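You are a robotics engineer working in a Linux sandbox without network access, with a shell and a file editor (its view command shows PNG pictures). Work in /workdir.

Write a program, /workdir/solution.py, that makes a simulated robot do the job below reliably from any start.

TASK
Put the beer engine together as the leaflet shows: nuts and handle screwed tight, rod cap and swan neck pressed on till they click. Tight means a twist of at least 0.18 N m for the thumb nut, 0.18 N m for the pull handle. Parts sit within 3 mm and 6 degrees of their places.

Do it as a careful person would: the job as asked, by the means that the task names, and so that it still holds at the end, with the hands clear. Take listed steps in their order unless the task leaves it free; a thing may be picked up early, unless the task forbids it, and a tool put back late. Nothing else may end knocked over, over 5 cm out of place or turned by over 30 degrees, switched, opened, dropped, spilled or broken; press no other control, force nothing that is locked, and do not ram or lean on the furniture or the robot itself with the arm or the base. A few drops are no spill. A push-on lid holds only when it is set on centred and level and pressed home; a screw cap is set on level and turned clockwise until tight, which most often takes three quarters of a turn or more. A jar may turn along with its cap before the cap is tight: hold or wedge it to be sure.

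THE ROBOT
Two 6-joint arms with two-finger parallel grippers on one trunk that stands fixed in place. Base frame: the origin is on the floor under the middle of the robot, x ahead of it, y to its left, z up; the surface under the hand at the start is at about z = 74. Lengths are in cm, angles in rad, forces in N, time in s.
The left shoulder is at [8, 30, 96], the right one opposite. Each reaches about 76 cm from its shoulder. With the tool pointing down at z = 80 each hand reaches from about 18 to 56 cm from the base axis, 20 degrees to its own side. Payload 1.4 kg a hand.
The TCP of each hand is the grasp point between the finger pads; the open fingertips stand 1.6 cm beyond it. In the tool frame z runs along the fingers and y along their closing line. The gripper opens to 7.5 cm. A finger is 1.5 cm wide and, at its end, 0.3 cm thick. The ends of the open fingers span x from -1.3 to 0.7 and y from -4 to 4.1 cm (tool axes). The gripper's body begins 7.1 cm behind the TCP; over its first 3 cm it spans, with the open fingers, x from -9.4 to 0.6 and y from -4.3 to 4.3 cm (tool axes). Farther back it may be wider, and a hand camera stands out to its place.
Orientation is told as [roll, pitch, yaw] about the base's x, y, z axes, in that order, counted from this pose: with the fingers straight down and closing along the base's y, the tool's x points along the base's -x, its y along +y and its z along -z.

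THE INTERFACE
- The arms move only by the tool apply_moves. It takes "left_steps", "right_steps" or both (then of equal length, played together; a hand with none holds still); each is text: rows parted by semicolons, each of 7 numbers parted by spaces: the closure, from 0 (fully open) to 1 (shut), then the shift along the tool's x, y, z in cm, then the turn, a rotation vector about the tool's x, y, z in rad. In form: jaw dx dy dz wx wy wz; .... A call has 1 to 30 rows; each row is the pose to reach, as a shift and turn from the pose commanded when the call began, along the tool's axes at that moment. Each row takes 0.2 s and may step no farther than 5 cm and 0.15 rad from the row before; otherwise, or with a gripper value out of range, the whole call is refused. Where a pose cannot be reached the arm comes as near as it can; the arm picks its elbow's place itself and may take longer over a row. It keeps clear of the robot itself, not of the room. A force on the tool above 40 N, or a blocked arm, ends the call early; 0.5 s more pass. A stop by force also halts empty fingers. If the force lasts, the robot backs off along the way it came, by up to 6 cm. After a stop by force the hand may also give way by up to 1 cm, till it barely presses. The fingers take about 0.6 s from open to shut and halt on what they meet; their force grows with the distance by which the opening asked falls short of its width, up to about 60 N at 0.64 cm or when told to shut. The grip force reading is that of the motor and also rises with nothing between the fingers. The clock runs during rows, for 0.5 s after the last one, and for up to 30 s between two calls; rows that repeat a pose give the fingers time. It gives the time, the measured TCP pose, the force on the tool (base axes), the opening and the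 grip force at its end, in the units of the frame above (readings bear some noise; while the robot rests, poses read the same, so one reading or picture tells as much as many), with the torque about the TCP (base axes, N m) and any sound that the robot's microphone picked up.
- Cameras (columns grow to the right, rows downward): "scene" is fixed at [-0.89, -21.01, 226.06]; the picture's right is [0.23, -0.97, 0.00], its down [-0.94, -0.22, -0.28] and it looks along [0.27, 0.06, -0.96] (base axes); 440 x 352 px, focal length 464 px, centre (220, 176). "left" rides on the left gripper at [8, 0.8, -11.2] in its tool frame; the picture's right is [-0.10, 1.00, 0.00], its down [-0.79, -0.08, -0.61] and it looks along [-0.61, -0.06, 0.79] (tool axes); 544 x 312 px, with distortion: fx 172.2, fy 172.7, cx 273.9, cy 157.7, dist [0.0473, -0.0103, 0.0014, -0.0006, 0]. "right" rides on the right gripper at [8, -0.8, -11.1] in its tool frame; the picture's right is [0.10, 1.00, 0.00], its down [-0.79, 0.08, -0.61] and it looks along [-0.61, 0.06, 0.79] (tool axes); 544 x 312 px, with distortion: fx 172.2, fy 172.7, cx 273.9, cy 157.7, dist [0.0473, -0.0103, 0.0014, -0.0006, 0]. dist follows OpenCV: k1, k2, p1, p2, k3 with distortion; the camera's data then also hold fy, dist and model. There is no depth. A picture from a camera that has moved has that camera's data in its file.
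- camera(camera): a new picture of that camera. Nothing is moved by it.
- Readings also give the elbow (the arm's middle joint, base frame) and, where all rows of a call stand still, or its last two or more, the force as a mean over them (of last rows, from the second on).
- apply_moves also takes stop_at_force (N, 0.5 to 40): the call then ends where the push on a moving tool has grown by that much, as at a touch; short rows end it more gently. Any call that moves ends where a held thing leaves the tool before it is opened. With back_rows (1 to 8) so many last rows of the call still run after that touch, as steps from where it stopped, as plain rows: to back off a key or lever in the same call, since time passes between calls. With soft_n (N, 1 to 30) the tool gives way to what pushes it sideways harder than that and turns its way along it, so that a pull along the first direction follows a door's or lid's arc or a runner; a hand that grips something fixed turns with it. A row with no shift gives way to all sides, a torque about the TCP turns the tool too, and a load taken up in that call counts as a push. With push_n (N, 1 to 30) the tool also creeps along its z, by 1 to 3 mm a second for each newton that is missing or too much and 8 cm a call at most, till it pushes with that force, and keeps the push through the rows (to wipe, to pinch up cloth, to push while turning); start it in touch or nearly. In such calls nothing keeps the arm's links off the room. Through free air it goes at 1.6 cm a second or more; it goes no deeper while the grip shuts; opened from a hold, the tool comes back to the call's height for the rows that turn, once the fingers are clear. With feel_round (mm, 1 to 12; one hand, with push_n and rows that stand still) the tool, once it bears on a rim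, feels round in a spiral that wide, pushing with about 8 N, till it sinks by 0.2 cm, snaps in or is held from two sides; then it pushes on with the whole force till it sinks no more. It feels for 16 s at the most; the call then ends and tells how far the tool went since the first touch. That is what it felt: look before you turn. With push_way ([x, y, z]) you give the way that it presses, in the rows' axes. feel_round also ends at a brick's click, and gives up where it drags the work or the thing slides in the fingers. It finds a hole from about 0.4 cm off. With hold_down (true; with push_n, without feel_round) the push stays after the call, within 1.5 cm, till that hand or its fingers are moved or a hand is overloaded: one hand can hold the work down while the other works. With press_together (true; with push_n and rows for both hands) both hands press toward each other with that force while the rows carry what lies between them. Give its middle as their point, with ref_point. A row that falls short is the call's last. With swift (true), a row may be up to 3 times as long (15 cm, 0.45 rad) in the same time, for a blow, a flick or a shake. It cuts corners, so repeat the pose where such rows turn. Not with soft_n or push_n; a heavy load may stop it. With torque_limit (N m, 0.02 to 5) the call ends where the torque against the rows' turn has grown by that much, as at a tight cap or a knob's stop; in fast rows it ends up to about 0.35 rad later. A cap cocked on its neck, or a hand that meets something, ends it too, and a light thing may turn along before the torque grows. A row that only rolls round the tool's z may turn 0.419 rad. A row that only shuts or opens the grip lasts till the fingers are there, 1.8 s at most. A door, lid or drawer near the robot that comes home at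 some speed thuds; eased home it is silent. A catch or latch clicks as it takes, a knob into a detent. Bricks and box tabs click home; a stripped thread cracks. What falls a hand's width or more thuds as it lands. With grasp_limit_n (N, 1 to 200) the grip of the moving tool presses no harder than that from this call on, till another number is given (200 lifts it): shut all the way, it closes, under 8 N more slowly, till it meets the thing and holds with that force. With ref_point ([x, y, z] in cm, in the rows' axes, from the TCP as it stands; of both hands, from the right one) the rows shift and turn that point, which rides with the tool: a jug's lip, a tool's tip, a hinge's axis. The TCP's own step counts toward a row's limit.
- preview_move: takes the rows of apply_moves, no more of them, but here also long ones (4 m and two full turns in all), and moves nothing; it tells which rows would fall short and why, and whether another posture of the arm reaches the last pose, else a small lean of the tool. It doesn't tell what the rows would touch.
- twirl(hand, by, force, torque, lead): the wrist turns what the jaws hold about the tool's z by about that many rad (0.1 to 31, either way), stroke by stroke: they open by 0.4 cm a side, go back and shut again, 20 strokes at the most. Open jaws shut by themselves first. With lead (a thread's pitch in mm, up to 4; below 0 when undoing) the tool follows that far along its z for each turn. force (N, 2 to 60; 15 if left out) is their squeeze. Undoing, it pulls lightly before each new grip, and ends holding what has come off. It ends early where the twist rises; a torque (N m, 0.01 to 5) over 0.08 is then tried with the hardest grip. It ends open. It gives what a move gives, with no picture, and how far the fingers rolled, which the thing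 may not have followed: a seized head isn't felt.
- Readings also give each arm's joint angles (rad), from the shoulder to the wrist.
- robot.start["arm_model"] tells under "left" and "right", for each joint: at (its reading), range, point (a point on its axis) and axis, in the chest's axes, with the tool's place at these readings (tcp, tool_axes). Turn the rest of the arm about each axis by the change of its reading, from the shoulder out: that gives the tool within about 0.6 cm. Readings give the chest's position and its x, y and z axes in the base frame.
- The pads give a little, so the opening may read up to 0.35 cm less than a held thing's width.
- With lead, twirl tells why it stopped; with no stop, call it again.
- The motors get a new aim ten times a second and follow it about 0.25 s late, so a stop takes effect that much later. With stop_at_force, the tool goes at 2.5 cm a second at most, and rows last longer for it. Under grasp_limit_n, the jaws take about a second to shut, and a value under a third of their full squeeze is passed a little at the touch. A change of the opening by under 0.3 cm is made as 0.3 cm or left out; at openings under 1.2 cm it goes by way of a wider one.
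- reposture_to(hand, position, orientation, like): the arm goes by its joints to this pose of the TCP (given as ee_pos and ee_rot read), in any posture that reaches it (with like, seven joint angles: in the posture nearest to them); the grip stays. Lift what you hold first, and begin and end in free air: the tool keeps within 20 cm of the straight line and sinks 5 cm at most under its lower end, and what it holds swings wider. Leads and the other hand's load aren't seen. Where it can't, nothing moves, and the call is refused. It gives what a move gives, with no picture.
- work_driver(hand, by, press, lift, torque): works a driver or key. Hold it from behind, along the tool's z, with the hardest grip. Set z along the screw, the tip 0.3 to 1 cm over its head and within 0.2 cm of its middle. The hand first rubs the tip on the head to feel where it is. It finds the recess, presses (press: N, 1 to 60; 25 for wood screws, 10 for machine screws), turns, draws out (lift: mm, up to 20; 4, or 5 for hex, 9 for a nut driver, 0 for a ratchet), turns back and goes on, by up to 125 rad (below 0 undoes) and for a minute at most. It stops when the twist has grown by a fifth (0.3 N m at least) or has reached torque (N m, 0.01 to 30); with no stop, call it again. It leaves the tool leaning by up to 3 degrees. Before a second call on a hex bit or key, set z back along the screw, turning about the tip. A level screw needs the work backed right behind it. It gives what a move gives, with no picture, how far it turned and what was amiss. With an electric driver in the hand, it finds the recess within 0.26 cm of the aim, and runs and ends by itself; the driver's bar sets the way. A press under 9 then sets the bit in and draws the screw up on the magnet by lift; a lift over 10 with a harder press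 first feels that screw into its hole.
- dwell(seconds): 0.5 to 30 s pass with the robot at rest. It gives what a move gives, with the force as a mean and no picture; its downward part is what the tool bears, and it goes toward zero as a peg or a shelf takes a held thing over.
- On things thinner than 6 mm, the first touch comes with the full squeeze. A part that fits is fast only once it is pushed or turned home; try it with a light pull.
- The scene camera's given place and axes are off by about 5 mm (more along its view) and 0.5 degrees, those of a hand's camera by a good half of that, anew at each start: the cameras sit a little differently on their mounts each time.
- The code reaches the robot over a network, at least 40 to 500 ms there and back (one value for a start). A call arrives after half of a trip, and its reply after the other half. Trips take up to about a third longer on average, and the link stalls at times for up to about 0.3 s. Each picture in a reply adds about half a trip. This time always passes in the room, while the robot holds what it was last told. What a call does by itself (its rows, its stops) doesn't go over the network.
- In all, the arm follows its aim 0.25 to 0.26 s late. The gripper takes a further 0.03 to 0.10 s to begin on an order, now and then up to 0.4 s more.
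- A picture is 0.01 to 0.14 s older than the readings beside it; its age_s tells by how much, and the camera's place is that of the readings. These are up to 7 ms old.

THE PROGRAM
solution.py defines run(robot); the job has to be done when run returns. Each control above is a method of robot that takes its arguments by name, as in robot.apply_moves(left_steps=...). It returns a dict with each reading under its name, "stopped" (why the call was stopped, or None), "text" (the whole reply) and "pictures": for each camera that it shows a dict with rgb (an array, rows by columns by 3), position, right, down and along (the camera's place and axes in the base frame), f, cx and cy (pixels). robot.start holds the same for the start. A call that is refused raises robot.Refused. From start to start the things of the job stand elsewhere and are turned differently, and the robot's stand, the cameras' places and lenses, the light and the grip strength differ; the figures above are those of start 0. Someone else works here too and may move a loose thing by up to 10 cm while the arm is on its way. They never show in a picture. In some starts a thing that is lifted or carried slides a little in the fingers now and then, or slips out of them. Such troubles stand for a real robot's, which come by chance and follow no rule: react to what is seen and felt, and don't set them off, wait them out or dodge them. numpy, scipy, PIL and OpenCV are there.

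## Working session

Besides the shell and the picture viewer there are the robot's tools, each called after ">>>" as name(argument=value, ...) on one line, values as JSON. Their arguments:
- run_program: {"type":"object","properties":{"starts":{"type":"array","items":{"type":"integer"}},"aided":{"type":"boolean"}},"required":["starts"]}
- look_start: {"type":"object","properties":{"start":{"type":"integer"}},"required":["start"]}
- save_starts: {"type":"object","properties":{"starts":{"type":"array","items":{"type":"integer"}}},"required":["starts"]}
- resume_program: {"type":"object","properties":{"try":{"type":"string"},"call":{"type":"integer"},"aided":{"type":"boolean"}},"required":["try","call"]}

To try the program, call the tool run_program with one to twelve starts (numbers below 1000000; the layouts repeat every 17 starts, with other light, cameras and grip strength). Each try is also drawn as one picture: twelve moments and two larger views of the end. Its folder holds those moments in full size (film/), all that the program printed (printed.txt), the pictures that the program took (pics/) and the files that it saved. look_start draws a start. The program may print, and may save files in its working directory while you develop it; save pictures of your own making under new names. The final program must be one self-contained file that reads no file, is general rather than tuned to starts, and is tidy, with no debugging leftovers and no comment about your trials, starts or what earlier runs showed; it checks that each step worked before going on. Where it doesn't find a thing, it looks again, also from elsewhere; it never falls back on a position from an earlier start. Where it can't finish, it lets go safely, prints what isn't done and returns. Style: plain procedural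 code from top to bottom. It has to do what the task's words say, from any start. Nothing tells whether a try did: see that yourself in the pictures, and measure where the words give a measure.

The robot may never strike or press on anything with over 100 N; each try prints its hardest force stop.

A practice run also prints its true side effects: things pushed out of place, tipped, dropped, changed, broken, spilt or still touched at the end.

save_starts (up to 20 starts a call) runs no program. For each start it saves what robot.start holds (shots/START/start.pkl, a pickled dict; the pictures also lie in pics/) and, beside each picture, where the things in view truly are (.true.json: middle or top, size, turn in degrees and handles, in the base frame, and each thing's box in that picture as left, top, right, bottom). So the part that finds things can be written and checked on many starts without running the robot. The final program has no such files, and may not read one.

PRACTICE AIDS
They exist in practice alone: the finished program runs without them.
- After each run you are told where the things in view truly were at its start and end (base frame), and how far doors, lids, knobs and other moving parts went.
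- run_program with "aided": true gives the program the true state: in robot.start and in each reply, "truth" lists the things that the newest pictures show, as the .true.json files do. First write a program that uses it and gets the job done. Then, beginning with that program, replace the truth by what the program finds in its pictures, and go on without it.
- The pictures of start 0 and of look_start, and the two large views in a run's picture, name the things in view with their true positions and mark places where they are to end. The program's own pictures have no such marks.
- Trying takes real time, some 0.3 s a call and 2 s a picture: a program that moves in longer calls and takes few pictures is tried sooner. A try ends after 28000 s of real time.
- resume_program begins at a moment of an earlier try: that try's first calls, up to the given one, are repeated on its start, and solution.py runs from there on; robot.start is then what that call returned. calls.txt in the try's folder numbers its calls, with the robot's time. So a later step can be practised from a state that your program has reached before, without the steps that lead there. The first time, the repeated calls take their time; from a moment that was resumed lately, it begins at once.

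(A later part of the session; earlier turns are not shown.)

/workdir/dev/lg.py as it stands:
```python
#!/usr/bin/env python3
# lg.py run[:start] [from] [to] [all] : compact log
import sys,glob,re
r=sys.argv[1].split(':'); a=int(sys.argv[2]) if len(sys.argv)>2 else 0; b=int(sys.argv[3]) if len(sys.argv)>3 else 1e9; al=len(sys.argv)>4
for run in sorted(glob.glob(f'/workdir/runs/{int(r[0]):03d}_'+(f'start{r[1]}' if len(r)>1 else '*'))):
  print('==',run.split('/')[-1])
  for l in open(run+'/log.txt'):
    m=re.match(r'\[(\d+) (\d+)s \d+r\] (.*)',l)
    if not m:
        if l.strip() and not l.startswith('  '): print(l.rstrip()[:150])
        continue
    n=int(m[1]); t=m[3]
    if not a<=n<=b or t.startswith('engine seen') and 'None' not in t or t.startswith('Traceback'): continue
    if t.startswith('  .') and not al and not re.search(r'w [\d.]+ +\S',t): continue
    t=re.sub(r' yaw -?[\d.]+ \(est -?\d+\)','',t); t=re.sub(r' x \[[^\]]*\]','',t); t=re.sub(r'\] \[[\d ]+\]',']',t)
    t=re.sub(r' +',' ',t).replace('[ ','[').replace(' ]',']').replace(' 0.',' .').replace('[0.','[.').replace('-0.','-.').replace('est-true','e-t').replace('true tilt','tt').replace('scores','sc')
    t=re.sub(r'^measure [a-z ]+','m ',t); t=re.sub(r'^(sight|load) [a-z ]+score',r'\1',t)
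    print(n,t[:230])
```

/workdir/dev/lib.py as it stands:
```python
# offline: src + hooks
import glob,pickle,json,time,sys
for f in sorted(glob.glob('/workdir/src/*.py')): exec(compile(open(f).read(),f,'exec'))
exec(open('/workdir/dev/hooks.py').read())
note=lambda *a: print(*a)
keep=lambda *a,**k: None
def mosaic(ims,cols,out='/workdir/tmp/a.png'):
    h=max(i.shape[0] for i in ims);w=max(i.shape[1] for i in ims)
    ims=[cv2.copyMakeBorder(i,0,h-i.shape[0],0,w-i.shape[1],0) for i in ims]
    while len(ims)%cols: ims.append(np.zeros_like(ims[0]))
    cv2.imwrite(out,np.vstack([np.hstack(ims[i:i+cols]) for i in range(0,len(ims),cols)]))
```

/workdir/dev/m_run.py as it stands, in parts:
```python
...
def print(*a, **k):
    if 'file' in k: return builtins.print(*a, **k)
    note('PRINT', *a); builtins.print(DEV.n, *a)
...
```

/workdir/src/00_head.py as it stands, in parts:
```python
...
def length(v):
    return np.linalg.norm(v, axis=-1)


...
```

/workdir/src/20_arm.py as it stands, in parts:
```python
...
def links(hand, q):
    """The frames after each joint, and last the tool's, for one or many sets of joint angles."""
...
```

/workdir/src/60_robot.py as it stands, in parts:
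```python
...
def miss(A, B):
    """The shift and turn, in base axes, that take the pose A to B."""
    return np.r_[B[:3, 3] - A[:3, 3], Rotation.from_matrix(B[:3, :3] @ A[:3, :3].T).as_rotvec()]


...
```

```bash
cd /workdir && python3 dev/lg.py 38:1 755 800 all | cut -c1-170; echo; grep -h "heard" runs/038_start*/log.txt | cut -c1-140
```

```text
== 038_start1
755 m [-4.57 .26 11.55] z[-.3 -1.2] yaw0.1 sc [.43 .37 .4 .43 .18 .52] e-t [.17 .52 -.12] tt 0 z [85.6, 102.2] | sup [.03 .01 9.78] z[-.3 -.2] yaw-.1
755 SEATED swan neck .79 [-4.57 .26 11.55] z[-.3 -1.2] yaw0.1
756  . l 2 at [-4.59 -1.63 19.63] F [2 0 2] w .9 
757  . l 2 at [-4.65 -1.72 19.48] F [4 -1 6] w .9 
758  . l 2 at [-4.7 -1.84 19.3] F [4 0 11] w .9 
759  . l 2 at [-4.77 -1.85 19.22] F [3 -1 14] w .9 
760  . l 2 at [-4.7 -2.07 18.9] F [4 -1 14] w .9 
761  . l 2 at [-4.76 -2.12 18.82] F [4 -1 16] w .9 
762  . l 2 at [-4.7 -2.32 18.53] F [5 0 17] w .9 
763  . l 2 at [-4.71 -2.53 18.34] F [12 -2 18] w .9 
764  . l 2 at [-4.59 -1.36 19.64] F [-1 1 3] w .9 stopped in row 2 (left hand): the arm was blocked; the commanded pose is now the measured one stops so far: 1 stopped in
764 PRINT swan neck: the left arm stopped in row 2 (left hand): the arm was blocked; the commanded pose is now the measured one
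765  . l 3 at [-4.69 -1.95 21.25] F [0 1 0] w .9 stops so far: 1
766 load .33 [167] e-t [-.01 .37 -.12] tt 1 z [86.3, 102.9]
767  . l 1 at [-4.47 -1.78 22.22] F [3 -1 0] w .9 stops so far: 1
768  . r 1 at [11.58 -4.73 17.] F [-4 -3 -1] w 7.5 stops so far: 1
769 load .33 [166] e-t [.31 .32 .19] tt 1 z [87.0, 103.6]
771 INHAND swan neck [-.33 -.03 .34] [1.3 -.1 .5]
771 m [-4.62 -.97 13.] z[-.1 2.7] yaw-.4 sc [.44 .33 .39 .43 .37 .54] e-t [.13 .43 -.07] tt 1 z [87.0, 103.6] | sup [.02 .02 9.79] z[-.4 -.2] yaw-.1
772  . l 5 at [-4.56 -1.74 21.15] F [0 1 0] w .9 stops so far: 1
774 m [-4.59 -.28 12.26] z[.2 .3] yaw-.1 sc [.44 .34 .41 .43 .28 .52] e-t [.26 .47 -.08] tt 1 z [86.3, 103.0] | sup [.03 .03 9.79] z[-.4 -.2] yaw-.0
775  . l 6 at [-4.58 -1.62 21.51] F [0 1 0] w .9 stops so far: 1
777 m [-4.59 -.21 12.5] z[.3 .2] yaw-.0 sc [.43 .33 .38 .43 .23 .51] e-t [.22 .46 -.14] tt 1 z [86.6, 103.3] | sup [.04 .03 9.79] z[-.5 -.2] yaw-.2
778  . l 5 at [-4.62 -1.52 21.47] F [2 -1 1] w .9 stops so far: 1
780 m [-4.67 -.04 12.43] z[.1 .1] yaw-.0 sc [.45 .33 .38 .43 .22 .52] e-t [.26 .45 -.11] tt 1 z [86.5, 103.2] | sup [.04 .03 9.78] z[-.5 -.3] yaw-.2
781  . l 5 at [-4.54 -1.39 20.83] F [1 -1 0] w .9 stops so far: 1
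782  . l 1 at [-4.53 -1.45 20.73] F [1 0 0] w .9 stops so far: 1
784 m [-4.57 .11 11.79] z[-.1 -.1] yaw-.2 sc [.43 .32 .42 .43 .25 .52] e-t [.2 .49 -.06] tt 1 z [85.8, 102.5] | sup [.04 .03 9.77] z[-.6 -.3] yaw-.1
785  . l 5 at [-4.46 -1.46 20.13] F [0 0 1] w .9 stops so far: 1
786  . l 4 at [-4.49 -1.42 19.68] F [-1 -1 4] w .9 stops so far: 1
787  . l 1 at [-4.58 -1.39 19.71] F [-1 0 4] w .9 stops so far: 1
788  . l 1 at [-4.49 -1.38 19.59] F [-3 0 9] w .9 stops so far: 1
789  . l 1 at [-4.58 -1.4 19.56] F [0 0 8] w .9 stops so far: 1
791 m [-4.54 .33 10.69] z[-.3 -1.] yaw0.2 sc [.43 .33 .46 .42 .22 .53] e-t [.26 .49 -.28] tt 1 z [84.8, 101.5] | sup [.04 .04 9.78] z[-.7 -.2] yaw0.1
791 SEATED swan neck -.07 [-4.54 .33 10.69] z[-.3 -1.] yaw0.2
792  . l 2 at [-4.51 -1.51 19.52] F [-1 1 6] w .9 stops so far: 1
793  . l 2 at [-4.48 -1.63 19.33] F [2 0 9] w .9 stops so far: 1
794  . l 2 at [-4.49 -1.7 19.25] F [4 -1 9] w .9 stops so far: 1
795  . l 2 at [-4.52 -1.78 19.13] F [6 -1 11] w .9 stops so far: 1
796  . l 2 at [-4.58 -1.93 18.89] F [5 -1 11] w .9 stops so far: 1
797  . l 2 at [-4.58 -1.98 18.83] F [6 -1 15] w .9 stops so far: 1
798  . l 2 at [-4.66 -2.25 18.39] F [5 -1 15] w .9 stops so far: 1
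799  . l 2 at [-4.61 -1.28 19.56] F [-1 0 5] w .9 stopped in row 2 (left hand): the arm was blocked; the commanded pose is now the measured one heard: snap stops so far: 
799 PRINT swan neck: the left arm stopped in row 2 (left hand): the arm was blocked; the commanded pose is now the measured one
800  . l 3 at [-4.53 -1.7 21.15] F [1 0 -2] w .9 heard: pop stops so far: 2

[651 1215s 1774r]   . l 2  at [-0.27 -0.81 16.26] F [ 0  1 18] w 1.8  heard: snap
[799 1391s 2103r]   . l 2  at [-4.61 -1.28 19.56] F [-1  0  5] w 0.9 stopped in row 2 (left hand): the arm was blocked; the commanded pose i
[800 1392s 2108r]   . l 3  at [-4.53 -1.7  21.15] F [ 1  0 -2] w 0.9  heard: pop stops so far: 2
[841 1445s 2210r]   . l 2  at [-4.61 -1.36 21.53] F [ 4 -1  2] w 0.9 stopped in row 2 (left hand): the arm was blocked; the commanded pose i
[944 1592s 2483r]   . l 3  at [-3.81 -0.84 22.03] F [ 0  0 -4] w 0.9  heard: pop stops so far: 4
[971 1620s 2547r]   . l 2  at [-4.09 -1.17 18.92] F [-2  1 19] w 0.9  heard: snap stops so far: 4
[1101 1888s 2948r]   . l 2  at [-0.34 -0.88 16.07] F [-1  1 16] w 1.78  heard: snap
[1273 2112s 3316r]   . l 2  at [-4.79 -1.68 18.26] F [-2  0 19] w 0.9  heard: snap
[899 1547s 2830r]   . r 2  at [ 0.69 -1.19 15.52] F [ 5  2 18] w 1.76  heard: snap
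[1035 1699s 3103r]   . l 2  at [-4.49 -1.36 21.09] F [ 8 -2 10] w 0.9  heard: snap
```

```bash
cd /workdir && cat > tmp/bl.py <<'E'
exec(open('/workdir/dev/lib.py').read())
import re
for run in sorted(glob.glob('runs/03[3-8]*')):
    if not os.path.exists(run+'/moves.txt'): continue
    L=open(run+'/log.txt').read().split('\n')
    ev={int(re.match(r'\[(\d+)',l)[1]):('B' if 'blocked' in l else '')+('S' if 'snap' in l else '') for l in L if ('blocked' in l or 'heard: snap' in l) and '  . ' in l}
    M={int(l.split()[0]):np.array(l.split(),float) for l in open(run+'/moves.txt')}
    for n,e in ev.items():
        print(run[5:],n,e)
        for k in (n-2,n-1,n):
            if k not in M or (k==n and 'B' in e): continue
            m=M[k]; side='right' if m[1] else 'left'; qa,qr=m[10:16],m[16:22]
            A,R=links(side,qa)[-1],links(side,qr)[-1]; w=miss(R,A)
            print('   ',k,'dq',(qa-qr).round(2),'dpos %.1f drot %.2f'%(length(w[:3]),length(w[3:])),'F',m[22:25].round(),'tilt %.0f'%np.degrees(np.arccos(-R[2,2])))
E
python3 tmp/bl.py; grep -h "blocked" runs/0[0-3]*/log.txt | grep -v PRINT | cut -c1-150 | head -20
```

```text
033_start9 685 S
    683 dq [ 0.    0.01  0.02  0.14 -0.05  0.  ] dpos 4.5 drot 0.18 F [ 2. -1. 14.] tilt 50
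    684 dq [-0.    0.01  0.04  0.15 -0.06  0.01] dpos 5.5 drot 0.21 F [ 1.  0. 16.] tilt 50
    685 dq [-0.    0.02  0.03  0.19 -0.07  0.  ] dpos 6.3 drot 0.25 F [ 2.  2. 16.] tilt 49
034_start9 684 S
    682 dq [ 0.    0.01  0.    0.12 -0.04  0.  ] dpos 3.6 drot 0.15 F [ 2.  0. 12.] tilt 50
    683 dq [ 0.    0.02  0.02  0.14 -0.05  0.  ] dpos 4.5 drot 0.18 F [ 3.  1. 15.] tilt 50
    684 dq [ 0.    0.01  0.03  0.16 -0.06  0.  ] dpos 5.4 drot 0.21 F [-1.  0. 15.] tilt 50
034_start9 819 S
    817 dq [ 0.    0.02 -0.    0.11 -0.01 -0.01] dpos 4.0 drot 0.14 F [-2.  1. 12.] tilt 63
    818 dq [ 0.    0.03  0.01  0.15 -0.01 -0.01] dpos 5.3 drot 0.19 F [-1.  1. 11.] tilt 63
    819 dq [ 0.    0.03  0.    0.2  -0.02 -0.01] dpos 6.6 drot 0.23 F [-8.  3. 16.] tilt 62
038_start1 651 S
    649 dq [-0.    0.02  0.01  0.07  0.   -0.  ] dpos 2.5 drot 0.10 F [ 2. -1. 14.] tilt 22
    650 dq [-0.    0.02  0.01  0.08  0.   -0.  ] dpos 2.9 drot 0.11 F [-2.  0. 14.] tilt 21
    651 dq [-0.    0.02  0.02  0.09 -0.   -0.  ] dpos 3.3 drot 0.13 F [ 0.  1. 18.] tilt 21
038_start1 764 B
    762 dq [-0.    0.02  0.02  0.34 -0.02  0.01] dpos 9.5 drot 0.38 F [ 5. -0. 17.] tilt 54
    763 dq [ 0.    0.02  0.02  0.37 -0.03  0.01] dpos 10.6 drot 0.41 F [12. -2. 18.] tilt 53
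038_start1 799 BS
    797 dq [-0.    0.02  0.03  0.29 -0.02  0.  ] dpos 8.8 drot 0.33 F [ 6. -1. 15.] tilt 55
    798 dq [-0.    0.02  0.03  0.32 -0.02  0.  ] dpos 9.6 drot 0.37 F [ 5. -1. 15.] tilt 54
038_start1 841 BS
    839 dq [-0.01  0.03  0.01  0.27  0.01  0.  ] dpos 8.3 drot 0.32 F [-1. -1. 14.] tilt 86
    840 dq [-0.    0.03  0.01  0.33  0.01  0.  ] dpos 9.4 drot 0.37 F [ 2.  0. 17.] tilt 86
038_start1 904 B
    902 dq [ 0.    0.01  0.01  0.3  -0.01 -0.01] dpos 8.3 drot 0.32 F [13. 14.  7.] tilt 74
    903 dq [ 0.    0.02  0.01  0.35 -0.01 -0.01] dpos 9.8 drot 0.38 F [16. 18.  8.] tilt 74
038_start1 971 S
    969 dq [-0.    0.02  0.02  0.11 -0.07  0.01] dpos 4.0 drot 0.17 F [-1.  0. 14.] tilt 51
    970 dq [-0.    0.02  0.02  0.14 -0.08  0.01] dpos 4.9 drot 0.20 F [-0.  0. 19.] tilt 51
    971 dq [-0.    0.02  0.02  0.17 -0.1   0.01] dpos 5.4 drot 0.23 F [-2.  1. 19.] tilt 51
038_start3 1101 S
    1099 dq [ 0.    0.02  0.01  0.13 -0.01 -0.  ] dpos 4.4 drot 0.16 F [ 0. -1. 12.] tilt 50
    1100 dq [ 0.    0.02  0.01  0.17 -0.01 -0.  ] dpos 5.6 drot 0.20 F [-0.  0. 13.] tilt 50
    1101 dq [-0.    0.02  0.03  0.2  -0.01  0.  ] dpos 6.8 drot 0.24 F [-1.  1. 16.] tilt 49
038_start3 1273 S
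    1271 dq [-0.    0.03  0.02  0.21 -0.03  0.  ] dpos 7.0 drot 0.26 F [-3.  1. 17.] tilt 57
    1272 dq [ 0.    0.03  0.01  0.26 -0.04 -0.  ] dpos 8.0 drot 0.31 F [ 0. -1. 19.] tilt 57
    1273 dq [-0.    0.03  0.02  0.29 -0.04  0.01] dpos 9.0 drot 0.34 F [-2.  0. 19.] tilt 56
038_start5 899 S
    897 dq [ 0.    0.02  0.01  0.19  0.   -0.  ] dpos 6.3 drot 0.23 F [ 2.  2. 14.] tilt 47
    898 dq [0.   0.02 0.03 0.21 0.   0.  ] dpos 7.4 drot 0.27 F [ 1.  0. 16.] tilt 46
    899 dq [ 0.    0.03  0.01  0.27  0.   -0.  ] dpos 8.3 drot 0.31 F [ 5.  2. 18.] tilt 46
038_start5 1035 S
    1033 dq [-0.01 -0.    0.03  0.09 -0.02  0.01] dpos 3.6 drot 0.13 F [ 1. -2.  8.] tilt 72
    1034 dq [-0.   -0.    0.04  0.13 -0.03  0.01] dpos 4.9 drot 0.17 F [-4.  1. 11.] tilt 71
    1035 dq [-0.01  0.    0.04  0.19 -0.02  0.  ] dpos 6.4 drot 0.24 F [ 8. -2. 10.] tilt 72
[764 1356s 2005r]   . l 2  at [-4.59 -1.36 19.64] F [-1  1  3] w 0.9 stopped in row 2 (left hand): the arm was blocked; the commanded pose is now the 
[799 1391s 2103r]   . l 2  at [-4.61 -1.28 19.56] F [-1  0  5] w 0.9 stopped in row 2 (left hand): the arm was blocked; the commanded pose is now the 
[841 1445s 2210r]   . l 2  at [-4.61 -1.36 21.53] F [ 4 -1  2] w 0.9 stopped in row 2 (left hand): the arm was blocked; the commanded pose is now the 
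[904 1531s 2403r]   . r 2  at [-3.41 -1.17 18.77] F [-7 -9  4] w 0.87 stopped in row 2 (right hand): the arm was blocked; the commanded pose is now th
```

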